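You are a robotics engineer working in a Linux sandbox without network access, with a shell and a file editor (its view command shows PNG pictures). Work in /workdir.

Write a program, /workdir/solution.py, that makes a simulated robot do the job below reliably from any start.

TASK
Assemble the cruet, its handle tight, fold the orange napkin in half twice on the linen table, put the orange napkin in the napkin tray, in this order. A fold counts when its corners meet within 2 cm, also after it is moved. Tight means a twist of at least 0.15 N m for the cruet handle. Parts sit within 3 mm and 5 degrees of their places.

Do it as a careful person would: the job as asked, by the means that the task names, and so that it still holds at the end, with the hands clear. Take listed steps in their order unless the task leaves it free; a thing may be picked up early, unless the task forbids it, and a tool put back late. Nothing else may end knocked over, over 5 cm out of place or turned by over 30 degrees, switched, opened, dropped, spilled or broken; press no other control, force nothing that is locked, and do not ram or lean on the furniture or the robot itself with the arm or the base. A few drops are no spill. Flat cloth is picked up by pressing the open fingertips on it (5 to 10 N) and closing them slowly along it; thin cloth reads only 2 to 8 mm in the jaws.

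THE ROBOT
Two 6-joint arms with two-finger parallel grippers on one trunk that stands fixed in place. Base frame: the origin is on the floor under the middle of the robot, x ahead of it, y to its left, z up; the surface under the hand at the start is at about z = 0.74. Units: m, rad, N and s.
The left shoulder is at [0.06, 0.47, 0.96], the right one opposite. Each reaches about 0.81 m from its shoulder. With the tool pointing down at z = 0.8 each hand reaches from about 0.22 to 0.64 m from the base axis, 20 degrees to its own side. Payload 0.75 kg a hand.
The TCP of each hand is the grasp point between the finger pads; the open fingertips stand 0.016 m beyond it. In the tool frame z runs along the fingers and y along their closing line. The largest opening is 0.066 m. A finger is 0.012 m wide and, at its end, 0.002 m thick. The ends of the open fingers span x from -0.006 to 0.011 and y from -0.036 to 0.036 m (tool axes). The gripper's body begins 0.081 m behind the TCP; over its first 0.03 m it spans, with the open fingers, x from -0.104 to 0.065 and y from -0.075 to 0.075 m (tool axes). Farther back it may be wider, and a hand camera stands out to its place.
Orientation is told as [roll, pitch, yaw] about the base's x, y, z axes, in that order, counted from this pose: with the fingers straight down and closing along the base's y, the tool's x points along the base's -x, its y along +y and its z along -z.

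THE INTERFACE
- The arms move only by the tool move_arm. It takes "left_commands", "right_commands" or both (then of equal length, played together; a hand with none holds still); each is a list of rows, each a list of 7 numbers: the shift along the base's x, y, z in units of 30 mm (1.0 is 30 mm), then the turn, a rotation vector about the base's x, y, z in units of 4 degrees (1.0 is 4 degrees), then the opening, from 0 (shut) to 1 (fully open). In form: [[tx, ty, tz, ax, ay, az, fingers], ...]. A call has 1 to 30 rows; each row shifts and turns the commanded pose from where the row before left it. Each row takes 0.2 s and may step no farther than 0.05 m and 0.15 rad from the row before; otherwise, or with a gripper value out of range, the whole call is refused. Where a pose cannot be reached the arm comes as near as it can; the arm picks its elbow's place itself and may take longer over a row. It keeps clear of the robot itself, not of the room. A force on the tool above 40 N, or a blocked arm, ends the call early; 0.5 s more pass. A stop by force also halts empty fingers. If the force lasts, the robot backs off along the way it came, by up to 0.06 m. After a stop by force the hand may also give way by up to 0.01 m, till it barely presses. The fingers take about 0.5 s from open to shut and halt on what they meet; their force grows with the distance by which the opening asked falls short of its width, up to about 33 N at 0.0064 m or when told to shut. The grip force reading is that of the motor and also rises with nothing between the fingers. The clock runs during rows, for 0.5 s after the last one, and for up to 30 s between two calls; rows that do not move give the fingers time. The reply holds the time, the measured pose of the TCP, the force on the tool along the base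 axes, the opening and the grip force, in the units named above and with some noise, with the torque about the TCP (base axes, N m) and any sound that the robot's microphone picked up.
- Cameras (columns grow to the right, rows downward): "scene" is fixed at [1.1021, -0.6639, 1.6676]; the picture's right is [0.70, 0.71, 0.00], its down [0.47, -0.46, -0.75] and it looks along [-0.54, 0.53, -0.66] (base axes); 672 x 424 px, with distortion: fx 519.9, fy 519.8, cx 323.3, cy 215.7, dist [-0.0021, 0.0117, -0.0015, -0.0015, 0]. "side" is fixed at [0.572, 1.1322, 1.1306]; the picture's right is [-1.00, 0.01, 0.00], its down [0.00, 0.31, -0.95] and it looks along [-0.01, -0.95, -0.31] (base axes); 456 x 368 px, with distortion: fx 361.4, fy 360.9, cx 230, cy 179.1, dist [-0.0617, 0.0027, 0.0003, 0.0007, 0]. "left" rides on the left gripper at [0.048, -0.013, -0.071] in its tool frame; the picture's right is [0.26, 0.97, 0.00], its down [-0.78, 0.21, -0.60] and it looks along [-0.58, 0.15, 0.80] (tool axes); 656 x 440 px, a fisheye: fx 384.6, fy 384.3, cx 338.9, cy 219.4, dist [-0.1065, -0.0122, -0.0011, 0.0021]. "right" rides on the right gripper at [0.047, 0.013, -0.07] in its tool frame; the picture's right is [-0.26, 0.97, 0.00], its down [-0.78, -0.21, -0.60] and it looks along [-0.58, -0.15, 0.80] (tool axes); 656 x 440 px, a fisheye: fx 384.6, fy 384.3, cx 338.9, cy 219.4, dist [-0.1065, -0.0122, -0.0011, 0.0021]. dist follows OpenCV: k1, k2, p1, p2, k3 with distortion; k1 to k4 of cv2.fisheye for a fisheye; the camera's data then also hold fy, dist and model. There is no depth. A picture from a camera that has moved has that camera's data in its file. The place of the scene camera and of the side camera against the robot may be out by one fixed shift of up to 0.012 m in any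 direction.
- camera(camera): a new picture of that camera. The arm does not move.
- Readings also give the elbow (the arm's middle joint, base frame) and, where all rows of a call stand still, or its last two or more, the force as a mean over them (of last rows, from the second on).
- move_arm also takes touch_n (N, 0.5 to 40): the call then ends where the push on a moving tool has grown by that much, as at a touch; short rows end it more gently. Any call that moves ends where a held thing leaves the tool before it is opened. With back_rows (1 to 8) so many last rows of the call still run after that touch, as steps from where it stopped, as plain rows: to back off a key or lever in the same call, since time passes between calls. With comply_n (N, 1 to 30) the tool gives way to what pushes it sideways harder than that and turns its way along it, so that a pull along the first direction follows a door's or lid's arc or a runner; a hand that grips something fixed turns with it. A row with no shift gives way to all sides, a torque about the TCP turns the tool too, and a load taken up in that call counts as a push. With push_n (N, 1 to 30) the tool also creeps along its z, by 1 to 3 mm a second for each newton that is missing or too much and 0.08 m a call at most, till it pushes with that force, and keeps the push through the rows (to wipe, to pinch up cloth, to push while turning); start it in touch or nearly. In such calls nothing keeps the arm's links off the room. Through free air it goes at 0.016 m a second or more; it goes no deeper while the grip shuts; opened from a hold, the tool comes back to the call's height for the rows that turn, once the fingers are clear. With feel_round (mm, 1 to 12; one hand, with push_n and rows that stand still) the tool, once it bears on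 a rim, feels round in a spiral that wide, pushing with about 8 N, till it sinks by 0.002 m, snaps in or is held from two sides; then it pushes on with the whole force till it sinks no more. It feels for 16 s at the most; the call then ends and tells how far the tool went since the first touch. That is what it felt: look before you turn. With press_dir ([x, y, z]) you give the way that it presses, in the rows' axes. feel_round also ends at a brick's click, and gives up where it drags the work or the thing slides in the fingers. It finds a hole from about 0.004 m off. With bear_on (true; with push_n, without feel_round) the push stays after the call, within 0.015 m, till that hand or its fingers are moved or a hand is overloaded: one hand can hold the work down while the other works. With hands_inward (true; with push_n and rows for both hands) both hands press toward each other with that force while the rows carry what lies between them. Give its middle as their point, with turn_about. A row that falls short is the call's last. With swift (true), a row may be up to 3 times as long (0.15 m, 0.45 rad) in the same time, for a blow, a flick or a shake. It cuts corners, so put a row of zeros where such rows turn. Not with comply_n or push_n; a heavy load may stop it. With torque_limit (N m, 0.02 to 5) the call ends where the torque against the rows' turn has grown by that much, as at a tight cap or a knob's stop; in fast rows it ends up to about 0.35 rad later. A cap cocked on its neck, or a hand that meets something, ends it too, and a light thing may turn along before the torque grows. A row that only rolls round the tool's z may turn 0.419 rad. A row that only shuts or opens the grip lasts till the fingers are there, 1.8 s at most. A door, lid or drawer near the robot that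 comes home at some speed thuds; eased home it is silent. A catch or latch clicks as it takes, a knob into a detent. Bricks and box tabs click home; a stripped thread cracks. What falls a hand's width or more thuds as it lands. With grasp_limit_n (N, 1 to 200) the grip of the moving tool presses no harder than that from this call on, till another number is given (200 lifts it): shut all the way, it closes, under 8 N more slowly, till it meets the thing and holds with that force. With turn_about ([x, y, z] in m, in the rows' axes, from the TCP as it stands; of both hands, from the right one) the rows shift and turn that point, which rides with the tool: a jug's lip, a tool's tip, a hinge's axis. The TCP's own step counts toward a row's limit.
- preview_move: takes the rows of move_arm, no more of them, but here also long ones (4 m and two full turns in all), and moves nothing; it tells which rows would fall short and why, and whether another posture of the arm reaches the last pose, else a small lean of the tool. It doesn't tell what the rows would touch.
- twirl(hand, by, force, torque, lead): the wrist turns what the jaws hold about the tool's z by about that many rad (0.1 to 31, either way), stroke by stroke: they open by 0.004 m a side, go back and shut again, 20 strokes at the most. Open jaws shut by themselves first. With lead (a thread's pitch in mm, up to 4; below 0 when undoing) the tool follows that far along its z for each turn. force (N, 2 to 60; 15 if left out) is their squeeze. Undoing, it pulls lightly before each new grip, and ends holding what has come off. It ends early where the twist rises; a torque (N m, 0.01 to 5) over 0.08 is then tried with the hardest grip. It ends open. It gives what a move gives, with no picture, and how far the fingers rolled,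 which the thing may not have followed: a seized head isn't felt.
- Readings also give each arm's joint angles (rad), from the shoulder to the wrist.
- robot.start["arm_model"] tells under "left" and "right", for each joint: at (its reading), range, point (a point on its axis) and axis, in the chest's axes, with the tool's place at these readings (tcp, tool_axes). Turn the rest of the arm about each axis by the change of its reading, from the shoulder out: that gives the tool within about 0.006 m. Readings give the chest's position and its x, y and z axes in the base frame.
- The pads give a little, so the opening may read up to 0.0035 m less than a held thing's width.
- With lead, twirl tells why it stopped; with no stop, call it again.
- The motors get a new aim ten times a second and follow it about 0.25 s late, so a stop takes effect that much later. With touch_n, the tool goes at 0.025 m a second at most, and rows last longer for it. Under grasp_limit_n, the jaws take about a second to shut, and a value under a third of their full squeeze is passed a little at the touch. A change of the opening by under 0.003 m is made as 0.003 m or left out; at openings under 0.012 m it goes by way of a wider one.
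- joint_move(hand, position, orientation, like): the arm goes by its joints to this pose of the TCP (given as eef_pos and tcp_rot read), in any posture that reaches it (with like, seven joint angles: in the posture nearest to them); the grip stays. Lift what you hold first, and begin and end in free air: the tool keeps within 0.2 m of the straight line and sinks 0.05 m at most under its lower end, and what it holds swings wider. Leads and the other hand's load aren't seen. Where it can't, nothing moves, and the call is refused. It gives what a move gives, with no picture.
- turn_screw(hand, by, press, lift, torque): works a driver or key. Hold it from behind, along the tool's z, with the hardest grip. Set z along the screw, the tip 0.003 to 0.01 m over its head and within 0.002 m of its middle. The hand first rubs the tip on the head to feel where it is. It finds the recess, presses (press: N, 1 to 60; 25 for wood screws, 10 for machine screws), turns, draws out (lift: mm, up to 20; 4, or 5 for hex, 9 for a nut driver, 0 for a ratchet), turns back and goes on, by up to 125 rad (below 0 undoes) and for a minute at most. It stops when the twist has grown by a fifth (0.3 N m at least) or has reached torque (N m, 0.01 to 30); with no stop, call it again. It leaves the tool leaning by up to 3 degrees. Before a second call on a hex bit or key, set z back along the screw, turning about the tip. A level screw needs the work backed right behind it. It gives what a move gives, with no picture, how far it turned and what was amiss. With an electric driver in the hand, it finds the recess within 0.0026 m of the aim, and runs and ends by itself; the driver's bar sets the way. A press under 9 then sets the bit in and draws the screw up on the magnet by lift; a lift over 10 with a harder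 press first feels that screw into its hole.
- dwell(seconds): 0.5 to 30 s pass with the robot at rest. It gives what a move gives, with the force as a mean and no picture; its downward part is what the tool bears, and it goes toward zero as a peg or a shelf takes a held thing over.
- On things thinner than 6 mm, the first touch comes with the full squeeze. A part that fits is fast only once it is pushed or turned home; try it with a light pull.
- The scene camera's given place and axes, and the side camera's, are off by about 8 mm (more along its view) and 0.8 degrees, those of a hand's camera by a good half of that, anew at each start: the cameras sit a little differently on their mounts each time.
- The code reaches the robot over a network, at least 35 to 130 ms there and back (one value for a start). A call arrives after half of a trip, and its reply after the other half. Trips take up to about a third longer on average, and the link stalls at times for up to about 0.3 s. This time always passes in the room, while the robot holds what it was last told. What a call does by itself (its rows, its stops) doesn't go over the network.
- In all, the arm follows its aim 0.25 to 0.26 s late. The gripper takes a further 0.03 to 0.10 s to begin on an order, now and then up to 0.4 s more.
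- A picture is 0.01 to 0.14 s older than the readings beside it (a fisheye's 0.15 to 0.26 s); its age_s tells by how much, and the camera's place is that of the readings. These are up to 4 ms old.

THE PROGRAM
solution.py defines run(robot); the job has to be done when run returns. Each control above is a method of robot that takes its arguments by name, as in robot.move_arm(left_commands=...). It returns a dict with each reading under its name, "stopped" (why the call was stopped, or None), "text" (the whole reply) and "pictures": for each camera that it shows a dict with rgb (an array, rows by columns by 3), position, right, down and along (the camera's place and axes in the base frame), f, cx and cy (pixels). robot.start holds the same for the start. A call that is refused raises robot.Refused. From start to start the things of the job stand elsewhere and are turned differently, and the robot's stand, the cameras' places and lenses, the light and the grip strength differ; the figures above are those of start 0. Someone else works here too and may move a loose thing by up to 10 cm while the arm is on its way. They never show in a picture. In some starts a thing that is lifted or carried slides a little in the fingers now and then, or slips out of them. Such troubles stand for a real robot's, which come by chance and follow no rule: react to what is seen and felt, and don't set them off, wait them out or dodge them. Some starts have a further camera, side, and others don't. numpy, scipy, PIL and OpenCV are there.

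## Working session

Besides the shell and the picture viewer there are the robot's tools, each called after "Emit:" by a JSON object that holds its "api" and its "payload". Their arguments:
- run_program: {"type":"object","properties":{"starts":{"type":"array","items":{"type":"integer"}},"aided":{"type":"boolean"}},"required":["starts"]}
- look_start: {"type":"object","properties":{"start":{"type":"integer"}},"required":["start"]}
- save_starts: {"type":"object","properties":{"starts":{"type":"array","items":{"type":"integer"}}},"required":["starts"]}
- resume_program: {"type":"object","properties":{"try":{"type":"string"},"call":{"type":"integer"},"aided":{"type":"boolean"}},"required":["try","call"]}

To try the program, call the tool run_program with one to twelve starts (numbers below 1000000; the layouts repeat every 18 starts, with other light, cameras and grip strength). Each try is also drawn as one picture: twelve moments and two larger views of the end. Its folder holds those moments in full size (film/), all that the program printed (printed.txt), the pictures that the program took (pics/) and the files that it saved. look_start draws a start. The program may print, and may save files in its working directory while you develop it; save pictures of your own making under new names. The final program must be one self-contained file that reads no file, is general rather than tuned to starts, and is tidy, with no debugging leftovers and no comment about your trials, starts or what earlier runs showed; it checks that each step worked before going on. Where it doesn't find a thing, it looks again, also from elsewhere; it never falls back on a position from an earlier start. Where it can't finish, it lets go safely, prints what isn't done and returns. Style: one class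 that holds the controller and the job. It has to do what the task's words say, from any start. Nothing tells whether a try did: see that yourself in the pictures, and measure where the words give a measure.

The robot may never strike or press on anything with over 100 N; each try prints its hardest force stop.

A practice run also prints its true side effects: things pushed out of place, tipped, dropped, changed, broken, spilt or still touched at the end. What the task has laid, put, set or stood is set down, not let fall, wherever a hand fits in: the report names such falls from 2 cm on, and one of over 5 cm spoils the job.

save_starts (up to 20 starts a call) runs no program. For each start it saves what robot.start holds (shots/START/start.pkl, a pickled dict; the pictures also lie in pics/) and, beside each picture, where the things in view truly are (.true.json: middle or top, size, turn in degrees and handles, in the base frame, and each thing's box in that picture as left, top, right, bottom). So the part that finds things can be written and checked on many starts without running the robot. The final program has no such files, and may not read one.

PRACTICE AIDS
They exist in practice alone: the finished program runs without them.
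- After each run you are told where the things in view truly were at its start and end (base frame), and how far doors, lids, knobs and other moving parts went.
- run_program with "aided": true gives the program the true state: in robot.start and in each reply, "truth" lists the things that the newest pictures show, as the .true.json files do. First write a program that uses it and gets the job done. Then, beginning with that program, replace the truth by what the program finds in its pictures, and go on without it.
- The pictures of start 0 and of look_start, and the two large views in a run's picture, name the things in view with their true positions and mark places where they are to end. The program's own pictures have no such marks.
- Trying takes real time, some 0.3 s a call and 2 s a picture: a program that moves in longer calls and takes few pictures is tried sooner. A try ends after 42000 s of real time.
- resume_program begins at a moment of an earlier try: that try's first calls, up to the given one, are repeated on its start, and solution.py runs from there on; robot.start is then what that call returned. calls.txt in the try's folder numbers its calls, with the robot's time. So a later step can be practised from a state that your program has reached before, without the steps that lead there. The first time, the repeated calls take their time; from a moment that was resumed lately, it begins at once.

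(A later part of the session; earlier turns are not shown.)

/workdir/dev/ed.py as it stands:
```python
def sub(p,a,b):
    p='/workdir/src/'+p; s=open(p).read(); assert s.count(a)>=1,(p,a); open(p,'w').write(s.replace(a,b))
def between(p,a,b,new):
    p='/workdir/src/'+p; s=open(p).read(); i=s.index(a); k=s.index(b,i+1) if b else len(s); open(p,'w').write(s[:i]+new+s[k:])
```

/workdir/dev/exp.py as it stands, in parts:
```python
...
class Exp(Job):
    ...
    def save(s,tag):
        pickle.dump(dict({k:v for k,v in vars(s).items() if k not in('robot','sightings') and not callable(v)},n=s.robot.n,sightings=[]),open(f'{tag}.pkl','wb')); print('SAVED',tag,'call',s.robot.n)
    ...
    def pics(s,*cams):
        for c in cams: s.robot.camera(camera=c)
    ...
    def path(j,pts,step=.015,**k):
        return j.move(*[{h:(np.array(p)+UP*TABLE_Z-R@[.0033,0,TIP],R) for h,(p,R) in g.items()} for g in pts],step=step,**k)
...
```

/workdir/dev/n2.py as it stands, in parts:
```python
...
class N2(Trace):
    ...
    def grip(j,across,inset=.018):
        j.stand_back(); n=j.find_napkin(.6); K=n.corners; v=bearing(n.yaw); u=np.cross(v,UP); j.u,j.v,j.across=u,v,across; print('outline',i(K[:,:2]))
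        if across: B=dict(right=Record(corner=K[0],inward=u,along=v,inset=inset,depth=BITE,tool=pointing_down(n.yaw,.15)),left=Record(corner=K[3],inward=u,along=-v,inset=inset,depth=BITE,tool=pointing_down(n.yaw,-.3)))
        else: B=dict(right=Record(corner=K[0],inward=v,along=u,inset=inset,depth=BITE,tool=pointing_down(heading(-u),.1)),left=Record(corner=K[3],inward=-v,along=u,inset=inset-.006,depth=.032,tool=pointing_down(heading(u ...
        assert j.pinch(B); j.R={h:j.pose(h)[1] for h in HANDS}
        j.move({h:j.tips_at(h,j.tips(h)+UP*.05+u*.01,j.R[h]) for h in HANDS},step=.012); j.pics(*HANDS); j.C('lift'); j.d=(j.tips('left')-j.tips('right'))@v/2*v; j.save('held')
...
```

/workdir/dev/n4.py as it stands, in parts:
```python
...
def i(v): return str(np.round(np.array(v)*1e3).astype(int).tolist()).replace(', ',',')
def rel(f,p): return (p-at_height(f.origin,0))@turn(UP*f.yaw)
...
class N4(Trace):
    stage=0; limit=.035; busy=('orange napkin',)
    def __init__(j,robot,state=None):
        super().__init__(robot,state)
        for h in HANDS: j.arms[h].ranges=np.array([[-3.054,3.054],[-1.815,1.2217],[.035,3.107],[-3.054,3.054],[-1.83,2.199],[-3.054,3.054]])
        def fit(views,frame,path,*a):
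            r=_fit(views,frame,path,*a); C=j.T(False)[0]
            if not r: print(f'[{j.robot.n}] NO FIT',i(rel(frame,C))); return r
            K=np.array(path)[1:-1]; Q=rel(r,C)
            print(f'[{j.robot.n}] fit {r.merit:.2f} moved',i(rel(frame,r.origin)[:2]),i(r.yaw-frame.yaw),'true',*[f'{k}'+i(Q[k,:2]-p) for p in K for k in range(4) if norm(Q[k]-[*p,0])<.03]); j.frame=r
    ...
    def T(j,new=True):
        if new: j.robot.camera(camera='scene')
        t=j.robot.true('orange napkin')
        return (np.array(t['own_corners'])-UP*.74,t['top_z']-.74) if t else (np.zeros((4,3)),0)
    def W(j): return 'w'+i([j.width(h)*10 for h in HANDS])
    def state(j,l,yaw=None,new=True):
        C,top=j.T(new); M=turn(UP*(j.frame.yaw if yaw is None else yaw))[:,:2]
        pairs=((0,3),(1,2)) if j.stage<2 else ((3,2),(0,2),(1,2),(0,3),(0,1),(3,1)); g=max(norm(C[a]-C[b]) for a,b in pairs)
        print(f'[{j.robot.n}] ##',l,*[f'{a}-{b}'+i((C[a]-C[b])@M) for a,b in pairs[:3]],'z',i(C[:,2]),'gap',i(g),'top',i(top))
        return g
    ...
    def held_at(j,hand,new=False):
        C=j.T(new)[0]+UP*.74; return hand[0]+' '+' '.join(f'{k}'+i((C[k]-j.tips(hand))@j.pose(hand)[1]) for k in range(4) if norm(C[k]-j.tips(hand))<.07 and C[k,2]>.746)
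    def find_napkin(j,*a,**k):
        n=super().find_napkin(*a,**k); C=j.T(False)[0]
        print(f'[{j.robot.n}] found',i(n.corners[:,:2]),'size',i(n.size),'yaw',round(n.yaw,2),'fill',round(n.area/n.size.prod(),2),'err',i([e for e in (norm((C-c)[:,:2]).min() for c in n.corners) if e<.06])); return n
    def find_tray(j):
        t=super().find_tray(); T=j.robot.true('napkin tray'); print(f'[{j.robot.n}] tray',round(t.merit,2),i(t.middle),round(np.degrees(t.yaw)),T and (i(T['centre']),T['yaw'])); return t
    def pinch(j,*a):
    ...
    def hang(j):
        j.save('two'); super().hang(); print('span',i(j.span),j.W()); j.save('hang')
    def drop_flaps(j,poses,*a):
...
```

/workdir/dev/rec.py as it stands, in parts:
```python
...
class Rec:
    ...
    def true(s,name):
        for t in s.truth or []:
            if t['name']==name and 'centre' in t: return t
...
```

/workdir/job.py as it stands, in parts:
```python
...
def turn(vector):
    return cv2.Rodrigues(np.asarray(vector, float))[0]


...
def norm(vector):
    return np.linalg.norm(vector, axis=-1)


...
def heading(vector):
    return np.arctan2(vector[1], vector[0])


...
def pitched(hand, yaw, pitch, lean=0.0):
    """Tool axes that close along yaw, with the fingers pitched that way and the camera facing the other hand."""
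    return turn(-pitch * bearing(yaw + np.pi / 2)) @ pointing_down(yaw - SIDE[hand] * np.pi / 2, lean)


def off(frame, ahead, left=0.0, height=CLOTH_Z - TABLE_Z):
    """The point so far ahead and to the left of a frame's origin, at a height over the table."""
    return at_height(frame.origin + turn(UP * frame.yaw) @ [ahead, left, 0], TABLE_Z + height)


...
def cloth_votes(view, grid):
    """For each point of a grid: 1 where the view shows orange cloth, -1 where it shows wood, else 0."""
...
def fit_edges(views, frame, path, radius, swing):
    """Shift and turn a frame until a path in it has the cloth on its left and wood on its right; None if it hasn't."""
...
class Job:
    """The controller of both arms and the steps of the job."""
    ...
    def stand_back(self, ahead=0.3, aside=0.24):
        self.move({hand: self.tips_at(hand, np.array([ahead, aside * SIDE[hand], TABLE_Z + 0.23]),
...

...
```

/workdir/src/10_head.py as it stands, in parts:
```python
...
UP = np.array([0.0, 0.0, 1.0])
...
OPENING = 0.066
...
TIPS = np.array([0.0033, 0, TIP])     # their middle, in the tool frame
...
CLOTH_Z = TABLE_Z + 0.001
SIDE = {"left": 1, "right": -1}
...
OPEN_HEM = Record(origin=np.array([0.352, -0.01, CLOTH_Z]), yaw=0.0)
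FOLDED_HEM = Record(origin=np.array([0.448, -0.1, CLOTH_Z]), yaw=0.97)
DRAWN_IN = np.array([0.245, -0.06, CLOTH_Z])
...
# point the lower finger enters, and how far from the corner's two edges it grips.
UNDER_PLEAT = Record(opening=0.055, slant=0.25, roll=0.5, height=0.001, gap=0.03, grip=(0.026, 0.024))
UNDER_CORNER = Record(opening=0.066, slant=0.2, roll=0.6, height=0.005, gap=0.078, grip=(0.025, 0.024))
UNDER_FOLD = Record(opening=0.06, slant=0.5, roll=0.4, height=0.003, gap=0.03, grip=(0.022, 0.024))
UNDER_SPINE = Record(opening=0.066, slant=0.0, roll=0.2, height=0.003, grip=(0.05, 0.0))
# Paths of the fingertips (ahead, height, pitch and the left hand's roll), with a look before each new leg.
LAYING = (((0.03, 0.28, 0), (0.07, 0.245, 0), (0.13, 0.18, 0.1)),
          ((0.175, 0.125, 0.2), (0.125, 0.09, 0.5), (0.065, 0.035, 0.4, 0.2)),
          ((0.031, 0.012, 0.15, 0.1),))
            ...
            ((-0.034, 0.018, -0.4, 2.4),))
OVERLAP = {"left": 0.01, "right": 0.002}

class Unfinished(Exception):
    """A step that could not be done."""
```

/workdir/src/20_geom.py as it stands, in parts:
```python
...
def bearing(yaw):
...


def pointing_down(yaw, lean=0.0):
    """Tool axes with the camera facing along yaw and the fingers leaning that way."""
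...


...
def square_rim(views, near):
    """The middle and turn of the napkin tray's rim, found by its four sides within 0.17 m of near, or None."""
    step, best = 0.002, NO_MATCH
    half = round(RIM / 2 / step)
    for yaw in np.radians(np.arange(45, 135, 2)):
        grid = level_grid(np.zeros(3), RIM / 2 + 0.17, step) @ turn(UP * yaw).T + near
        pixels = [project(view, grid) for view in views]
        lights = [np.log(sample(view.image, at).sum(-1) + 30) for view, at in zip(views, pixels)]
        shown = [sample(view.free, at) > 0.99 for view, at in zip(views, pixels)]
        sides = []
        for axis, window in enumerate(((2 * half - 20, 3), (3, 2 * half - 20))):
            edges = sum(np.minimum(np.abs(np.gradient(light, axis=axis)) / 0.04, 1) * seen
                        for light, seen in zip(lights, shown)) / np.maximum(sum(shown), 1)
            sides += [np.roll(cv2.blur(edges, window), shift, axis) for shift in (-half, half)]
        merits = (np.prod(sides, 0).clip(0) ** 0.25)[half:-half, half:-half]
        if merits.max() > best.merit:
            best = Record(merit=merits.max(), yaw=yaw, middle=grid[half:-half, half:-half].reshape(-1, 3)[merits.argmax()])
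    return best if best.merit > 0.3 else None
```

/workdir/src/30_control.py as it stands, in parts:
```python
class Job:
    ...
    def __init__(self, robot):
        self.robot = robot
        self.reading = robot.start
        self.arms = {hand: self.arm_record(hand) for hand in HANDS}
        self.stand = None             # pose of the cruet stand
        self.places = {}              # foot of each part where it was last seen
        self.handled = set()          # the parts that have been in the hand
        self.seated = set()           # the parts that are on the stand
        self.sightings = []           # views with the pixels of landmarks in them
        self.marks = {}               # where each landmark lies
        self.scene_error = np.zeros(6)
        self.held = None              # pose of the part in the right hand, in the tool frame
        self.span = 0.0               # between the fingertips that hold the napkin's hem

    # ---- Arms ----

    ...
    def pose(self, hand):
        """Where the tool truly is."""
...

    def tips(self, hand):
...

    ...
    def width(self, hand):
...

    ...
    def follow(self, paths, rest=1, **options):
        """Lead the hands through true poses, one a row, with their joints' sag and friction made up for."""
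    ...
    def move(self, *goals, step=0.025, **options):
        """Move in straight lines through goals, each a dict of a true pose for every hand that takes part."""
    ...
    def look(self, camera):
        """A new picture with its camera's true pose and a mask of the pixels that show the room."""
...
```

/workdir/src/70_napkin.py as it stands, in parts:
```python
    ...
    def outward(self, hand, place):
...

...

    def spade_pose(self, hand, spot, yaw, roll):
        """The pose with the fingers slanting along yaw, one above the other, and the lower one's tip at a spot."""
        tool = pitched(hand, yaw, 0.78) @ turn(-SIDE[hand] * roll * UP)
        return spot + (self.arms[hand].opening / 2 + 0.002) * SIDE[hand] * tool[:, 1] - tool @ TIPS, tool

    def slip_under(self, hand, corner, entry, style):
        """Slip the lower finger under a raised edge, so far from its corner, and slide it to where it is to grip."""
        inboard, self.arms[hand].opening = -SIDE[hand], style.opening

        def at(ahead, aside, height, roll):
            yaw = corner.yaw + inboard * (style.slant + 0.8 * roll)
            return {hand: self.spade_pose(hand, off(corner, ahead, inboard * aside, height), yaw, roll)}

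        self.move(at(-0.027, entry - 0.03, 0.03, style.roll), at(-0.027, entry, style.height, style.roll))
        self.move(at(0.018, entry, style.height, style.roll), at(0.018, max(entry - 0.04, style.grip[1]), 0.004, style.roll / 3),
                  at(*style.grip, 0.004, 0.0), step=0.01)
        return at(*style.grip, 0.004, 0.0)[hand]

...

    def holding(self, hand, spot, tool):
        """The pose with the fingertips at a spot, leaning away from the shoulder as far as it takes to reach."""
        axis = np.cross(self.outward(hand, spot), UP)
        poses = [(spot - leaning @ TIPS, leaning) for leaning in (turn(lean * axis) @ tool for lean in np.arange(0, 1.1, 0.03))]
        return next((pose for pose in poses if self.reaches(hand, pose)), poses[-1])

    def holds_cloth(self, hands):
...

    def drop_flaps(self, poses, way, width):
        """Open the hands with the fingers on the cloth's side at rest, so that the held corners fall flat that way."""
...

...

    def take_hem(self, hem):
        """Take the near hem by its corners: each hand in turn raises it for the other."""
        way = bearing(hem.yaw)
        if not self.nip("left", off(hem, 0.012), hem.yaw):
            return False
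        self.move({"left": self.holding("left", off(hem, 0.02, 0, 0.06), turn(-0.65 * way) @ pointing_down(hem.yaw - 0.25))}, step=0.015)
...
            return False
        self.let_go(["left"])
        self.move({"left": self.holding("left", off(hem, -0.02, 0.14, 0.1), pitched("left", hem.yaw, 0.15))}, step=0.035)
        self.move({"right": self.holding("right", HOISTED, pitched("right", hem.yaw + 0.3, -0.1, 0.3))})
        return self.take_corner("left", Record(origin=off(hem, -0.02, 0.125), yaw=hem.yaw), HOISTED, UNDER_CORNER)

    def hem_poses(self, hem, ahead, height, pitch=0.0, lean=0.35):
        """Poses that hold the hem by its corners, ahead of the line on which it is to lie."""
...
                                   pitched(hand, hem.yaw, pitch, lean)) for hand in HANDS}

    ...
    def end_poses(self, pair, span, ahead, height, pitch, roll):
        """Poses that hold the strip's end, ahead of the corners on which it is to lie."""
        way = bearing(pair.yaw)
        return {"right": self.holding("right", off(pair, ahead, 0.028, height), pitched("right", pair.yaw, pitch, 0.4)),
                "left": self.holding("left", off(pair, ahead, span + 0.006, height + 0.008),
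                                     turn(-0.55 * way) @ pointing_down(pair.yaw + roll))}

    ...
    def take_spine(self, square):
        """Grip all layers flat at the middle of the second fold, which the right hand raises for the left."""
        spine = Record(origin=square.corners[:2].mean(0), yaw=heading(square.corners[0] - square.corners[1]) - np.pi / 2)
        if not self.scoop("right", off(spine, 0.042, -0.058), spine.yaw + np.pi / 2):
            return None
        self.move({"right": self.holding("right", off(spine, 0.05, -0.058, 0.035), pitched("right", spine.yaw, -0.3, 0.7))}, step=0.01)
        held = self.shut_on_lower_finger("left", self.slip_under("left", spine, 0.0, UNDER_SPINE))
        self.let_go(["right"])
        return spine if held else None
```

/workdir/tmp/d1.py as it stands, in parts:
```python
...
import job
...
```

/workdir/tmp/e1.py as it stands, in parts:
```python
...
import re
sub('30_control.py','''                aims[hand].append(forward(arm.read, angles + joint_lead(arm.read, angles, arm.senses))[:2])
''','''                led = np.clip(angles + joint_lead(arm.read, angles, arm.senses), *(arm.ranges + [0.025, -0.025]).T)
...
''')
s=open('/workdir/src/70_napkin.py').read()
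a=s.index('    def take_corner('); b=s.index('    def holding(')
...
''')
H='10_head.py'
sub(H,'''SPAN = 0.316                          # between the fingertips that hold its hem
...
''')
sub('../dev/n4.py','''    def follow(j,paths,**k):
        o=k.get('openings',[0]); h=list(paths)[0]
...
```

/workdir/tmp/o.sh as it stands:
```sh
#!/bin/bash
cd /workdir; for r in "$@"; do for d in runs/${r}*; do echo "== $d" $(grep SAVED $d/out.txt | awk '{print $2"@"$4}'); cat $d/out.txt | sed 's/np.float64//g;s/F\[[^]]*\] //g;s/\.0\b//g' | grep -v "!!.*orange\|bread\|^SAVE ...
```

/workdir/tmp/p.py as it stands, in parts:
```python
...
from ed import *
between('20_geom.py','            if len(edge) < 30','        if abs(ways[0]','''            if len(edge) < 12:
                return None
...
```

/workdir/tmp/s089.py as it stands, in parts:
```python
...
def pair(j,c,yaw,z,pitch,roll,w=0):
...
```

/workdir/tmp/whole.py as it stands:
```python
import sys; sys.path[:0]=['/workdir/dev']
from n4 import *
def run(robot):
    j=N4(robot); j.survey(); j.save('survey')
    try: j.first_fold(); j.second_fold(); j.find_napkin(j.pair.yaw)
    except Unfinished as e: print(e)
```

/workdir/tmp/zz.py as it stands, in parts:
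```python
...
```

View /workdir/tmp/m.png

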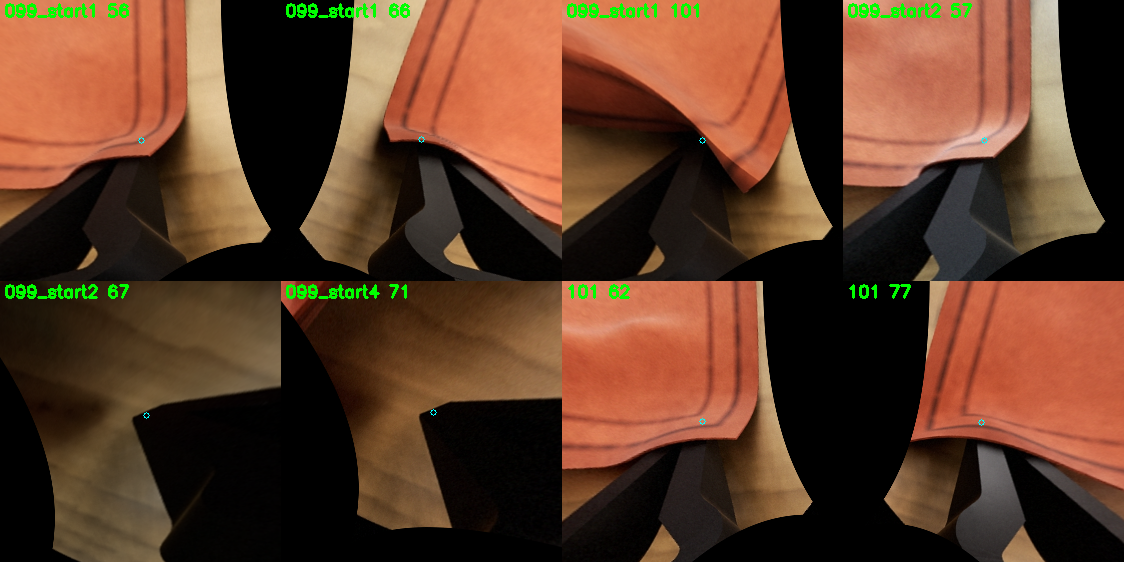

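```bash
cd /workdir && python3 - <<'E'
import sys; sys.path[:0]=['/workdir/dev']
from ed import *
F='70_napkin.py'
between(F,'    def spade_pose(','    def holding(','''    def spade_pose(self, hand, corner, style, ahead, aside, height=0.004, roll=0.0):
        """The pose with the fingers slanting one above the other, the lower one's tip ahead and inboard of a corner."""
        side = SIDE[hand]
        tool = pitched(hand, corner.yaw - side * (style.slant + 0.8 * roll), 0.78) @ turn(-side * roll * UP)
        return off(corner, ahead, -side * aside, height) + tool @ ([0, side * (style.opening / 2 + 0.002), 0] - TIPS), tool

    def slip_under(self, hand, corner, style, entry):
        """Slip the lower finger under a raised edge, so far from its corner, and slide it to where it is to grip."""
        self.arms[hand].opening = style.opening
        goals = [{hand: self.spade_pose(hand, corner, style, *point)} for point in (
            (-0.027, entry - 0.03, 0.03, style.roll), (-0.027, entry, style.height, style.roll),
            (0.018, entry, style.height, style.roll), (0.018, max(entry - 0.04, style.grip[1]), 0.004, style.roll / 3), style.grip)]
        self.move(*goals[:2])
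        self.move(*goals[2:], step=0.01)

    def shut_on_lower_finger(self, hand, corner, style):
        (place, tool), openings = self.spade_pose(hand, corner, style, *style.grip), np.linspace(style.opening, 0, 7)
        self.follow({hand: [(place + (opening - openings[0]) / 2 * SIDE[hand] * tool[:, 1], tool) for opening in openings]},
                    rest=5, openings=openings)
        return self.holds_cloth([hand])

    def take_corner(self, hand, corner, raised, style):
        """Find a corner and grip it flat, by way of a raised point of its hem."""
        side, self.arms[hand].opening = SIDE[hand], OPENING
        tool = pitched(hand, corner.yaw, 0.15, 1.5 * style.slant - 0.35)
        self.move({hand: self.holding(hand, off(corner, 0, 0.01 * side, 0.06), tool)}, step=0.035)
        seen = fit_edges([self.look(hand)], corner, [(0.06, 0), (0, 0), (0, -0.04 * side)][::side], 0.05, 0.5)
        if not seen:
            return False
        corner = Record(origin=seen.origin, yaw=heading(raised - seen.origin) + side * np.pi / 2)
        self.slip_under(hand, corner, style, norm((raised - seen.origin)[:2]) - style.gap)
        (ahead, aside), outward = style.grip, np.arange(0, 0.045, 0.001)
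        for attempt in range(4):
            line = np.array([[off(corner, ahead + 0.01, side * (out - aside), 0.007) for out in outward]])
            self.margins[hand] = outward[cloth_votes(self.look(hand), line)[0] > 0].max(initial=0)
            if abs(self.margins[hand] - aside) < 0.0055 or attempt == 3:
                break
            corner.origin = off(corner, 0, side * (self.margins[hand] - aside))
            self.move({hand: self.spade_pose(hand, corner, style, ahead, aside)}, step=0.005)
        return self.shut_on_lower_finger(hand, corner, style)

''')
sub(F,'''        return {hand: self.holding(hand, off(hem, ahead - OVERLAP[hand], SIDE[hand] * self.span / 2, height),''',
'''        shift = self.margins["right"] - self.margins["left"]
        return {hand: self.holding(hand, off(hem, ahead - OVERLAP[hand], (shift + SIDE[hand] * self.span) / 2, height),''')
sub(F,'''        held = self.shut_on_lower_finger("left", self.slip_under("left", spine, 0.0, UNDER_SPINE))
''','''        self.slip_under("left", spine, UNDER_SPINE, 0.0)
        held = self.shut_on_lower_finger("left", spine, UNDER_SPINE)
''')
sub(F,'off(pair, ahead, 0.028, height)','off(pair, ahead, self.margins["right"], height)')
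sub('30_control.py','''napkin's hem
''','''napkin's hem
        self.margins = {}             # of cloth beside each hand's fingertips
''')
sub('10_head.py','"right": 0.002}','"right": -0.003}')
sub('10_head.py','height=0.001, gap=0.03','height=0.003, gap=0.03')
between('../dev/n4.py','    def slip_under(','    def take_hem','''    def shut_on_lower_finger(j,h,corner,style):
        C=j.T(False)[0]; Q=rel(corner,C)
        print(f'[{j.robot.n}] margin',i(j.margins.get(h,0)),'moved',i(rel(corner,j.frame.origin)[1]),'tip',i(rel(corner,j.tips(h)-UP*.74-(j.width(h)/2+.002)*SIDE[h]*j.pose(h)[1][:,1])),*[f'{k}'+i(Q[k]) for k in range(4) if norm(Q[k])<.07]); return super().shut_on_lower_finger(h,corner,style)
''')
sub('../dev/n4.py',"    stage=0; limit","    margins={}; stage=0; limit")
sub('../dev/n4.py',"print('span',i(j.span),j.W())","print('span',i(j.span),j.W(),j.held_at('left',True),j.held_at('right'))")
E
./build.sh; cp tmp/whole.py solution.py
```

```text
(no output)
```

Emit:
{"api": "run_program", "payload": {"starts": [1,2,4,7], "aided": true}}

```text
start 1: the program ran to its end; ended at 178 s after 112 calls; force stops 0; side effects: dinner napkin is still touched; picture: runs/102_start1/film.png
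truly, at the start (base frame, m): salt pot middle [0.355, -0.272, 0.775], turned -90.0 degrees; pepper pot middle [0.355, -0.342, 0.775], turned -90.0 degrees; oregano pot middle [0.433, -0.45, 0.775], turned -90.0 degrees; mustard pot middle [0.352, -0.418, 0.775], turned -90.0 degrees; cruet column middle [0.5, -0.45, 0.771], turned -90.0 degrees; cruet handle middle [0.55, -0.42, 0.764], turned -90.0 degrees; orange napkin middle [0.421, -0.033, 0.741], its own corners [[0.259, 0.16, 0.741], [0.232, -0.195, 0.741], [0.582, -0.221, 0.741], [0.609, 0.124, 0.741]], 98% lying open; linen table top [0.545, -0.02, 0.74], turned -90.0 degrees; napkin tray top [0.445, 0.32, 0.745], turned -90.0 degrees; cruet tray middle [0.445, -0.36, 0.746], turned -90.0 degrees; cruet stand middle [0.489, -0.324, 0.783], turned -90.0 degrees; napkin tray middle [0.445, 0.32, 0.755], turned -90.0 degrees
truly, at the end (base frame, m): salt pot middle [0.355, -0.272, 0.775], turned -90.0 degrees; pepper pot middle [0.355, -0.342, 0.775], turned -90.0 degrees; oregano pot middle [0.433, -0.45, 0.775], turned -90.0 degrees; mustard pot middle [0.352, -0.418, 0.775], turned -90.0 degrees; cruet column middle [0.5, -0.45, 0.771], turned -90.0 degrees; cruet handle middle [0.55, -0.42, 0.764], turned -90.0 degrees; orange napkin middle [0.479, -0.044, 0.753], its own corners [[0.286, -0.031, 0.742], [0.601, -0.191, 0.741], [0.606, -0.191, 0.741], [0.289, -0.028, 0.741]], 45% lying open; linen table top [0.545, -0.02, 0.74], turned -90.0 degrees; napkin tray top [0.445, 0.32, 0.745], turned -90.0 degrees; napkin tray middle [0.445, 0.32, 0.755], turned -90.0 degrees; cruet stand middle [0.489, -0.324, 0.783], turned -90.0 degrees; cruet tray middle [0.445, -0.36, 0.746], turned -90.0 degrees

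start 2: the program ran to its end; ended at 197 s after 138 calls; force stops 0; side effects: none; picture: runs/102_start2/film.png
truly, at the start (base frame, m): salt pot middle [0.355, -0.272, 0.775], turned -90.0 degrees; pepper pot middle [0.355, -0.342, 0.775], turned -90.0 degrees; oregano pot middle [0.433, -0.45, 0.775], turned -90.0 degrees; mustard pot middle [0.352, -0.418, 0.775], turned -90.0 degrees; cruet column middle [0.5, -0.45, 0.771], turned -90.0 degrees; cruet handle middle [0.55, -0.42, 0.764], turned -90.0 degrees; orange napkin middle [0.46, -0.042, 0.741], its own corners [[0.285, 0.139, 0.741], [0.283, -0.217, 0.741], [0.634, -0.219, 0.741], [0.637, 0.128, 0.741]], 97% lying open; linen table top [0.545, -0.02, 0.74], turned -90.0 degrees; napkin tray top [0.445, 0.32, 0.745], turned -90.0 degrees; cruet tray middle [0.445, -0.36, 0.746], turned -90.0 degrees; cruet stand middle [0.489, -0.324, 0.783], turned -90.0 degrees; napkin tray middle [0.445, 0.32, 0.755], turned -90.0 degrees
truly, at the end (base frame, m): salt pot middle [0.355, -0.272, 0.775], turned -90.0 degrees; pepper pot middle [0.355, -0.342, 0.775], turned -90.0 degrees; oregano pot middle [0.433, -0.45, 0.775], turned -90.0 degrees; mustard pot middle [0.352, -0.418, 0.775], turned -90.0 degrees; cruet column middle [0.5, -0.45, 0.771], turned -90.0 degrees; cruet handle middle [0.55, -0.42, 0.764], turned -90.0 degrees; orange napkin middle [0.431, -0.021, 0.744], its own corners [[0.478, -0.134, 0.742], [0.469, -0.127, 0.742], [0.469, -0.13, 0.741], [0.466, -0.135, 0.745]], 26% lying open; linen table top [0.545, -0.02, 0.74], turned -90.0 degrees; napkin tray top [0.445, 0.32, 0.745], turned -90.0 degrees; napkin tray middle [0.445, 0.32, 0.755], turned -90.0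 degrees; cruet tray middle [0.445, -0.36, 0.746], turned -90.0 degrees; cruet stand middle [0.489, -0.324, 0.783], turned -90.0 degrees

start 4: the program ran to its end; ended at 194 s after 133 calls; force stops 0; side effects: none; picture: runs/102_start4/film.png
truly, at the start (base frame, m): salt pot middle [0.355, -0.272, 0.775], turned -90.0 degrees; pepper pot middle [0.355, -0.342, 0.775], turned -90.0 degrees; oregano pot middle [0.433, -0.45, 0.775], turned -90.0 degrees; mustard pot middle [0.352, -0.418, 0.775], turned -90.0 degrees; cruet column middle [0.5, -0.45, 0.771], turned -90.0 degrees; cruet handle middle [0.55, -0.42, 0.764], turned -90.0 degrees; orange napkin middle [0.414, -0.021, 0.741], its own corners [[0.21, 0.126, 0.741], [0.27, -0.225, 0.741], [0.616, -0.164, 0.741], [0.558, 0.178, 0.741]], 98% lying open; linen table top [0.545, -0.02, 0.74], turned -90.0 degrees; napkin tray top [0.445, 0.32, 0.745], turned -90.0 degrees; cruet tray middle [0.445, -0.36, 0.746], turned -90.0 degrees; cruet stand middle [0.489, -0.324, 0.783], turned -90.0 degrees; napkin tray middle [0.445, 0.32, 0.755], turned -90.0 degrees
truly, at the end (base frame, m): salt pot middle [0.355, -0.272, 0.775], turned -90.0 degrees; pepper pot middle [0.355, -0.342, 0.775], turned -90.0 degrees; oregano pot middle [0.433, -0.45, 0.775], turned -90.0 degrees; mustard pot middle [0.352, -0.418, 0.775], turned -90.0 degrees; cruet column middle [0.5, -0.45, 0.771], turned -90.0 degrees; cruet handle middle [0.55, -0.42, 0.764], turned -90.0 degrees; orange napkin middle [0.412, -0.029, 0.746], its own corners [[0.443, -0.099, 0.747], [0.469, -0.124, 0.741], [0.488, -0.121, 0.741], [0.329, -0.04, 0.742]], 24% lying open; linen table top [0.545, -0.02, 0.74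], turned -90.0 degrees; napkin tray top [0.445, 0.32, 0.745], turned -90.0 degrees; napkin tray middle [0.445, 0.32, 0.755], turned -90.0 degrees; cruet tray middle [0.445, -0.36, 0.746], turned -90.0 degrees; cruet stand middle [0.489, -0.324, 0.783], turned -90.0 degrees

start 7: the program ran to its end; ended at 162 s after 113 calls; force stops 0; side effects: dinner napkin is still touched; picture: runs/102_start7/film.png
truly, at the start (base frame, m): salt pot middle [0.355, -0.272, 0.775], turned -90.0 degrees; pepper pot middle [0.355, -0.342, 0.775], turned -90.0 degrees; oregano pot middle [0.433, -0.45, 0.775], turned -90.0 degrees; mustard pot middle [0.352, -0.418, 0.775], turned -90.0 degrees; cruet column middle [0.5, -0.45, 0.771], turned -90.0 degrees; cruet handle middle [0.55, -0.42, 0.764], turned -90.0 degrees; orange napkin middle [0.495, 0.005, 0.741], its own corners [[0.323, 0.189, 0.741], [0.314, -0.167, 0.741], [0.665, -0.175, 0.741], [0.675, 0.172, 0.741]], 98% lying open; linen table top [0.545, -0.02, 0.74], turned -90.0 degrees; napkin tray top [0.445, 0.32, 0.745], turned -90.0 degrees; cruet stand middle [0.489, -0.324, 0.783], turned -90.0 degrees; cruet tray middle [0.445, -0.36, 0.746], turned -90.0 degrees; napkin tray middle [0.445, 0.32, 0.755], turned -90.0 degrees
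truly, at the end (base frame, m): salt pot middle [0.355, -0.272, 0.775], turned -90.0 degrees; pepper pot middle [0.355, -0.342, 0.775], turned -90.0 degrees; oregano pot middle [0.433, -0.45, 0.775], turned -90.0 degrees; mustard pot middle [0.352, -0.418, 0.775], turned -90.0 degrees; cruet column middle [0.5, -0.45, 0.771], turned -90.0 degrees; cruet handle middle [0.55, -0.42, 0.764], turned -90.0 degrees; orange napkin middle [0.475, -0.045, 0.752], its own corners [[0.285, -0.027, 0.741], [0.596, -0.184, 0.742], [0.595, -0.186, 0.741], [0.292, -0.013, 0.741]], 34% lying open; linen table top [0.545, -0.02, 0.74], turned -90.0 degrees; napkin tray top [0.445, 0.32, 0.745], turned -90.0 degrees; napkin tray middle [0.445, 0.32, 0.755], turned -90.0 degrees; cruet stand middle [0.489, -0.324, 0.783], turned -90.0 degrees; cruet tray middle [0.445, -0.36, 0.746], turned -90.0 degrees
```

```bash
cd /workdir && SKIP='found.*fill 0.9[4-9]' tmp/o.sh 102
```

```text
== runs/102_start1 survey@25 take@45 two@70 hang@77 fold1@90
[45] found [[350,166],[338,-186],[634,-218],[694,126]] size [350,367] yaw -0.07 fill 0.89 err [4,6,8,8]
[51] pinch w[68,150]
[54] fit 1.07 moved [-11,2] -75 true 1[4,-1]
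[57] margin 29 moved 0 tip [26,24,5] 1[14,-9,19]
[58] corner True w[17,17] r 1[27,4,-28]
[65] fit 1.06 moved [-5,3] 175 true 0[4,1]
[68] margin 22 moved 0 tip [25,-24,5] 0[14,7,21]
[69] corner True w[17,17] l 0[23,3,-29]
span 315 w[17,17] l 0[8,0,-30] r 1[21,3,-33]
[81] fit 0.54 moved [2,-2] 45 true 3[2,-5] 2[-3,-2]
[85] fit 0.64 moved [-3,2] 8 true 3[3,-5] 2[0,-5]
[87] drop w[17,17] l 0[6,3,-30] at[22,159,13] r 1[22,5,-33] at[35,-152,12]
[90] ## fold1 0-3[0,-1] 1-2[-3,5] z [4,1,1,1] gap 6 top 12
[94] found [[374,124],[292,-24],[600,-194],[696,-40]] size [377,188] yaw -0.51 fill 0.9 err [3,5]
[96] fit 1.01 moved [-1,5] -10 true
[102] pinch w[31,394]
[105] fit 1.04 moved [-6,-5] 0 true 0[5,1] 3[6,1]
  ** [106] OOR: row 6 (row 6: the arm would meet the robot's body; short by 0. right OOR: row 6 (row 6: the arm would meet the robot's body; short by 
[110] margin 23 moved 6 tip [19,28,6] 0[5,3,2] 3[6,7,1]
[111] corner False w[31,0] r 
the folded napkin's end could not be taken up
== runs/102_start2 survey@28 take@49 two@74 hang@82 fold1@95 held2@117 fold2@134
[49] found [[352,166],[350,-190],[660,-214],[702,138]] size [360,359] yaw -0.08 fill 0.92 err [8,8,5,6]
[55] pinch w[19,155]
[58] fit 1.09 moved [-15,-2] -75 true 1[0,-4]
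[61] margin 27 moved 0 tip [26,24,4] 1[11,-11,23]
[62] corner True w[15,15] r 1[26,5,-33]
[69] fit 1.08 moved [-3,12] 100 true 0[-4,-4]
[72] margin 20 moved 0 tip [24,-25,6] 0[4,0,23]
[73] corner True w[15,15] l 0[14,-3,-33]
span 322 w[15,15] l 0[8,-9,-26] r 1[16,4,-36]
[86] fit 0.57 moved [2,-2] 22 true 3[-9,-5] 2[-5,0]
[90] fit 0.70 moved [-3,0] 15 true 3[-6,-3] 2[-4,0]
[92] drop w[15,15] l 0[10,-7,-27] at[20,164,12] r 1[17,7,-35] at[34,-154,14]
[95] ## fold1 0-3[0,-4] 1-2[2,1] z [3,2,1,1] gap 4 top 12
[101] fit 0.94 moved [-3,8] 20 true
[107] pinch w[25,397]
[110] fit 1.13 moved [-7,-8] -25 true 0[5,-6] 3[3,-6]
[115] margin 20 moved 11 tip [23,23,6] 0[19,-5,25] 3[18,-5,24]
[116] corner True w[22,19] r 0[19,2,-30] 3[20,3,-28]
[121] fit 1.07 moved [13,23] 0 true 1[-1,-2] 2[-1,-4]
[125] fit 1.25 moved [-5,0] -36 true 1[-1,-2] 2[1,-5]
[127] drop w[25,19] l  at[-37,127,28]
[130] drop w[598,19] r 0[17,-4,-31] 3[15,0,-32] at[-35,19,22]
[134] ## fold2 3-2[-1,-6] 0-2[10,0] 1-2[-1,3] z [2,2,1,5] gap 12 top 20
[138] found [[396,100],[312,-58],[482,-126],[542,32]] size [195,182] yaw -0.4 fill 0.93 err [9]
== runs/102_start4 survey@25 take@47 two@72 hang@79 fold1@92 held2@112 fold2@129
[47] found [[316,154],[334,-202],[684,-178],[630,174]] size [359,361] yaw 0.06 fill 0.93 err [5,3,6,5]
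[53] pinch w[18,150]
[56] fit 1.07 moved [3,-7] -25 true 1[-2,4]
[59] margin 28 moved 0 tip [25,26,6] 1[7,-3,19]
[60] corner True w[18,14] r 1[20,6,-31]
[67] fit 1.18 moved [-6,8] 175 true 0[1,4]
[70] margin 25 moved 0 tip [27,-25,7] 0[14,12,22]
[71] corner True w[14,14] l 0[28,-6,-26]
span 312 w[14,14] l 0[12,1,-33] r 1[19,4,-29]
[83] fit 0.35 moved [3,0] 45 true 3[3,3] 2[1,5]
[87] fit 0.54 moved [0,3] 0 true 3[4,0] 2[1,2]
[89] drop w[14,14] l 0[12,1,-32] at[20,156,12] r 1[20,4,-28] at[30,-153,5]
[92] ## fold1 0-3[-18,-5] 1-2[1,-2] z [3,1,1,1] gap 19 top 17
[96] found [[348,88],[294,-26],[602,-190],[674,-66]] size [368,151] yaw -0.49 fill 0.9 err [6,6]
[98] fit 1.02 moved [0,12] 0 true
[104] pinch w[80,399]
[107] fit 1.11 moved [-5,-10] 0 true 0[-1,2] 3[-3,16]
  ** [108] OOR: row 6 (row 6: the arm would meet the robot's body; short by 0. right OOR: row 6 (row 6: the arm would meet the robot's body; short by 
[110] margin 24 moved 0 tip [13,29,3] 0[7,1,3] 3[3,6,1]
[111] corner True w[32,24] r 
[116] fit 0.99 moved [26,16] 56 true 1[-17,2] 2[-1,10]
[120] fit 1.03 moved [1,3] 36 true 1[-18,-1] 2[-2,7]
[122] drop w[28,21] l  at[-35,95,28]
[125] drop w[602,21] r  at[-41,29,17]
[129] ## fold2 3-2[-174,38] 0-2[-49,10] 1-2[-18,-8] z [7,1,1,2] gap 178 top 35
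[133] found [[372,62],[280,-76],[486,-124],[524,2]] size [223,183] yaw -0.34 fill 0.75 err [4]
== runs/102_start7 survey@30 take@51 two@75 hang@82 fold1@95
[56] pinch w[19,148]
[59] fit 1.13 moved [-4,-5] -50 true 1[1,0]
[62] margin 28 moved 0 tip [25,25,6] 1[10,-7,22]
[63] corner True w[19,15] r 1[22,4,-32]
[70] fit 1.09 moved [-22,-15] 200 true 0[1,1]
[73] margin 26 moved 0 tip [27,-24,7] 0[13,11,19]
[74] corner True w[15,15] l 0[27,-7,-27]
span 313 w[15,15] l 0[15,-1,-30] r 1[19,2,-30]
[86] fit 0.41 moved [3,6] 22 true 3[1,-1] 2[0,1]
[90] fit 0.64 moved [1,1] 0 true 3[0,-2] 2[0,0]
[92] drop w[15,15] l 0[16,-3,-30] at[21,157,12] r 1[19,2,-30] at[35,-152,12]
[95] ## fold1 0-3[-16,-2] 1-2[2,0] z [1,2,1,1] gap 17 top 38
[99] found [[346,94],[294,-12],[598,-190],[666,-68]] size [376,159] yaw -0.53 fill 0.82 err [3,5]
[101] fit 0.86 moved [6,16] -20 true
[105] pinch w[80,399]
[108] fit 1.15 moved [-2,-17] 0 true 0[2,-1] 3[1,15]
  ** [109] OOR: row 5 (row 5: the arm would meet the robot's body; short by 0. right OOR: row 5 (row 5: the arm would meet the robot's body; short by 
[111] margin 25 moved 0 tip [20,22,8] 0[2,0,1] 3[0,15,1]
[112] corner False w[80,0] r 
the folded napkin's end could not be taken up
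```

```bash
cd /workdir && python3 tmp/zz.py 4 330 102_start7:82:450,-100,180:270 102_start7:84:480,-50,80:250 102_start7:88:480,-30,30:250 102_start7:97:480,-30,0:250 102_start2:82:450,-100,180:270 102_start2:84:480,-50,80:250 102_start2:88:480,-30,30:250 102_start2:97:480,-30,0:250
```

```text
(no output)
```

View /workdir/tmp/m.png

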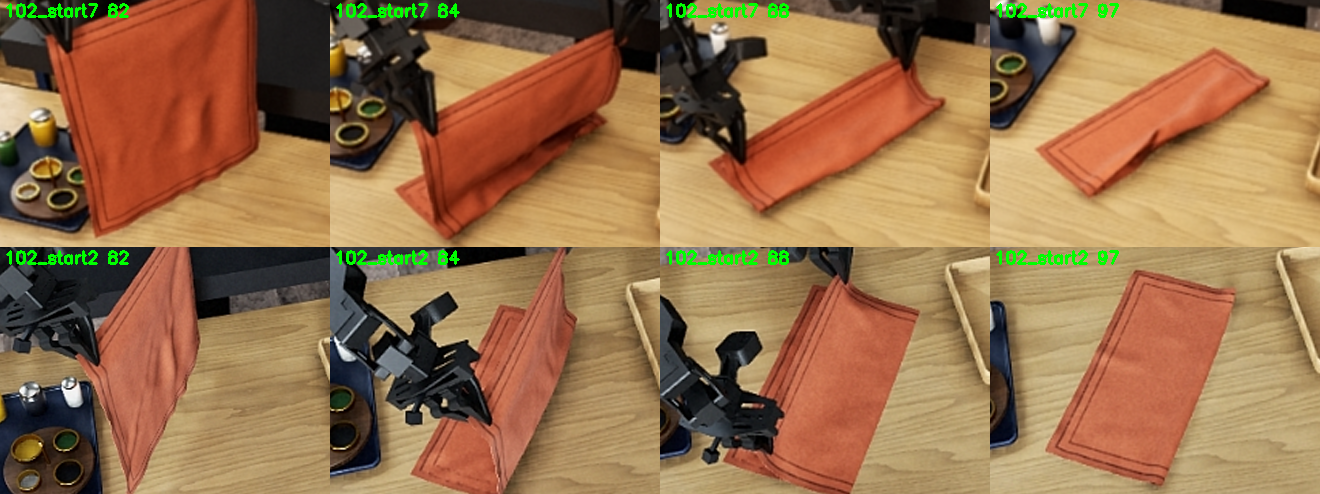

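```bash
cd /workdir && python3 - <<'E'
import sys; sys.path[:0]=['/workdir/dev']
from ed import *
F='70_napkin.py'; H='10_head.py'
sub(H,'((0.03, 0.28, 0), (0.07, 0.245, 0), (0.13, 0.18, 0.1)),\n          ((0.175, 0.125, 0.2)','((0.01, 0.32), (0.065, 0.285), (0.16, 0.19, 0.1)),\n          ((0.175, 0.128, 0.2)')
sub(H,'[0.448, -0.1, CLOTH_Z]), yaw=0.97','[0.452, -0.1, CLOTH_Z]), yaw=0.94')
sub(H,'"left": 0.01, "right": -0.003','"left": 0.007, "right": -0.002')
sub(H,'slant=0.2, roll=0.6','slant=0.3, roll=0.6')
sub(F,'lean=0.35','lean=0.28')
sub(F,'(-0.027, entry - 0.03, 0.03, style.roll), (-0.027, entry, style.height','(-0.02, entry - 0.008, 0.035, style.roll), (-0.022, entry, style.height')
open('/workdir/src/'+F,'a').write('''
    def carry(self, spine, tray):
        """Draw the folded napkin over the tray's rim by its fold and lay it down on the floor of the tray."""
        def at(spot, yaw):
            return {"left": self.holding("left", spot, pitched("left", yaw, 0.3))}

        self.move(at(self.tips("left") + 0.03 * UP, spine.yaw),
                  *[at(off(tray, *point), tray.yaw - np.pi + swing) for *point, swing in CARRYING], step=0.012)
        self.drop_flaps(at(off(tray, *CARRYING[-1][:3]), tray.yaw - np.pi), bearing(tray.yaw), 0.04)

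    def put_away(self, facing):
        tray = self.find_tray()
        spine = self.take_spine(self.find_napkin(facing))
        if not spine:
            raise Unfinished("the folded napkin could not be taken up")
        self.carry(spine, tray)
''')
sub(F,'''        self.let_go(["right"])
        return spine''','''        self.let_go(["right"])
        self.move({"right": self.holding("right", off(spine, 0, -0.25, 0.22), pointing_down(0))}, step=0.04)
        return spine''')
sub(H,'OVERLAP =','CARRYING = ((-0.25, 0.07, 0.06, 0.7), (-0.17, 0.04, 0.08, 0.1), (-0.09, 0, 0.08, -0.2), (0, 0, 0.06, 0), (0.047, 0, 0.018, 0))\nOVERLAP =')
sub('20_geom.py','yaw=yaw, middle=grid','yaw=yaw, origin=grid')
sub('../dev/n4.py','i(t.middle)','i(t.origin)')
open('/workdir/dev/n4.py','a').write('''    def carry(j,*a):
        j.args=a; j.state('held3'); j.save('held3'); super().carry(*a); j.stand_back(); j.pics('left'); j.state('tray',-1.57); print(j.robot.true('napkin tray')['centre'],i(np.array(j.robot.true('orange napkin')['corners'])-a[1].origin))
''')
E
./build.sh; cat >> tmp/d1.py <<'E'
if '3' in w: j.tag='carry'; Job.carry(j,Record(yaw=-.4),Record(origin=P(445,320),yaw=1.57))
E
TAG="lay drop" python3 tmp/d1.py 1 | grep ' r '; TAG="carry drop" python3 tmp/d1.py 3; echo 0 > tmp/variant; cat > solution.py <<'E'
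import sys; sys.path[:0]=['/workdir/dev']
from n4 import *
class X(N4):
    def slip_under(j,*a): j.state('tent'); j.args=a; j.save('tent3'); super().slip_under(*a); j.pics('left'); j.state('under')
    def let_go(j,*a): print(j.W()); j.state('shut'); super().let_go(*a)
def run(robot):
    j=X(robot,'102_start2*/fold2'); j.put_away(j.pair.yaw)
E
```

```text
        r q5  0.59 lim  0.62(j1) over   0 x 282 z  66 tray 261 cruet  74 gap  24 [ 1.1  0.7 -1.3] [[-35,75,-81],[0,0,16]]
        r q5  0.59 lim  0.87(j1) over   0 x 195 z 154 tray 290 cruet 109 gap  34 [0.  1.3 0.9] 
carry   l q5  0.59 lim -0.35(j5) over   0 x 235 z  39 tray   0 cruet 199 gap 156 [ 0.5  0.7 -3.4] 
drop    l q5 -0.08 lim -1.15(j5) over   0 x 283 z -45 tray   0 cruet 614 gap 600 [ 1.3 -0.1 -4.2] 
drop    l q5 -0.88 lim -0.51(j5) over   0 x  94 z  17 tray  64 cruet 706 gap 592 [-0.1  0.5 -2.9] Traceback (most recent call last):
  File "/workdir/tmp/d1.py", line 16, in <module>
    if '1' in w: Job.take_hem(j,OPEN_HEM); j.span=.33; j.tag='hang'; j.move(j.hem_poses(OPEN_HEM,.05,.13),j.hem_poses(OPEN_HEM,.09,.35),j.hem_poses(FOLDED_HEM,0,.35)); j.tag='lay'; Job.lay_folded(j)
                 ~~~~~~~~~~~~^^^^^^^^^^^^
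  File "/workdir/job.py", line 1319, in take_hem
    if not self.take_corner("right", Record(origin=off(hem, -0.015, -0.135), yaw=hem.yaw - 0.1), off(hem, 0.008), UNDER_PLEAT):
           ~~~~~~~~~~~~~~~~^^^^^^^^^^^^^^^^^^^^^^^^^^^^^^^^^^^^^^^^^^^^^^^^^^^^^^^^^^^^^^^^^^^^^^^^^^^^^^^^^^^^^^^^^^^^^^^^^^^
  File "/workdir/tmp/d1.py", line 11, in take_corner
    def take_corner(j,*a): j.tag='look'; return Job.take_corner(j,*a)
                                                ~~~~~~~~~~~~~~~^^^^^^
  File "/workdir/job.py", line 1266, in take_corner
    self.margins[hand] = outward[cloth_votes(self.look(hand), line)[0] > 0].max(initial=0)
                                 ~~~~~~~~~~~^^^^^^^^^^^^^^^^^^^^^^^
  File "/workdir/job.py", line 390, in cloth_votes
    pixels = project(view, grid)
  File "/workdir/job.py", line 233, in project
    x, y, z = np.moveaxis((np.asarray(points) - view.place) @ view.axes, -1, 0)
                                                ^^^^^^^^^^
AttributeError: 'NoneType' object has no attribute 'place'
```

Emit:
{"api": "resume_program", "payload": {"try": "102_start2", "call": 134, "aided": true}}

```text
start 2: the program ran to its end; ended at 250 s after 32 calls; force stops 0; side effects: none; picture: runs/103_start2/film.png
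truly, at the start (base frame, m): salt pot middle [0.355, -0.272, 0.775], turned -90.0 degrees; pepper pot middle [0.355, -0.342, 0.775], turned -90.0 degrees; oregano pot middle [0.433, -0.45, 0.775], turned -90.0 degrees; mustard pot middle [0.352, -0.418, 0.775], turned -90.0 degrees; cruet column middle [0.5, -0.45, 0.771], turned -90.0 degrees; cruet handle middle [0.55, -0.42, 0.764], turned -90.0 degrees; orange napkin middle [0.46, -0.042, 0.741], its own corners [[0.285, 0.139, 0.741], [0.283, -0.217, 0.741], [0.634, -0.219, 0.741], [0.637, 0.128, 0.741]], 97% lying open; linen table top [0.545, -0.02, 0.74], turned -90.0 degrees; napkin tray top [0.445, 0.32, 0.745], turned -90.0 degrees; cruet tray middle [0.445, -0.36, 0.746], turned -90.0 degrees; cruet stand middle [0.489, -0.324, 0.783], turned -90.0 degrees; napkin tray middle [0.445, 0.32, 0.755], turned -90.0 degrees
truly, at the end (base frame, m): salt pot middle [0.355, -0.272, 0.775], turned -90.0 degrees; pepper pot middle [0.355, -0.342, 0.775], turned -90.0 degrees; oregano pot middle [0.433, -0.45, 0.775], turned -90.0 degrees; mustard pot middle [0.352, -0.418, 0.775], turned -90.0 degrees; cruet column middle [0.5, -0.45, 0.771], turned -90.0 degrees; cruet handle middle [0.55, -0.42, 0.764], turned -90.0 degrees; orange napkin middle [0.441, 0.331, 0.749], its own corners [[0.393, 0.217, 0.754], [0.387, 0.233, 0.746], [0.385, 0.231, 0.746], [0.379, 0.224, 0.748]], 27% lying open; linen table top [0.545, -0.02, 0.74], turned -90.0 degrees; napkin tray top [0.445, 0.32, 0.745], turned -90.0 degrees; napkin tray middle [0.445, 0.32, 0.755], turned -90.0 degrees; cruet tray middle [0.445, -0.36, 0.746], turned -90.0 degrees; cruet stand middle [0.489, -0.324, 0.783], turned -90.0 degrees
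```

```bash
cd /workdir && tmp/o.sh 103
```

```text
== runs/103_start2 tent3@148 held3@158
[137] tray 0.89 [447,325,770] 89 ('[445,320,755]', -90)
[141] found [[394,100],[312,-58],[482,-126],[542,30]] size [195,182] yaw -0.4 fill 0.93 err [9]
[146] pinch w[598,99]
[148] ## tent 3-2[6,-4] 0-2[16,5] 1-2[0,3] z [1,2,1,2] gap 17 top 54
[152] ## under 3-2[6,-4] 0-2[16,5] 1-2[0,3] z [1,2,1,2] gap 17 top 53
[152] margin 20 moved -76 tip [50,-1,5]
w[28,87]
[154] ## shut 3-2[4,-4] 0-2[15,6] 1-2[-1,4] z [1,2,1,2] gap 16 top 53
[158] ## held3 3-2[5,-3] 0-2[15,6] 1-2[-1,4] z [1,2,1,2] gap 16 top 46
[161] drop w[25,595] l  at[-220,443,21]
  ** [162] OOR: row 1 (row 1: joint 6 at its end (1 is at the shoulder); short left OOR: row 1 (row 1: joint 6 at its end (1 is at the shoulder); shor
[166] ## tray 3-2[7,-6] 0-2[14,8] 1-2[-2,2] z [14,6,6,8] gap 19 top 37
[0.445, 0.32, 0.755] [[-68,-101,-22],[107,-36,-24],[53,106,-6],[-112,63,-11]]
```

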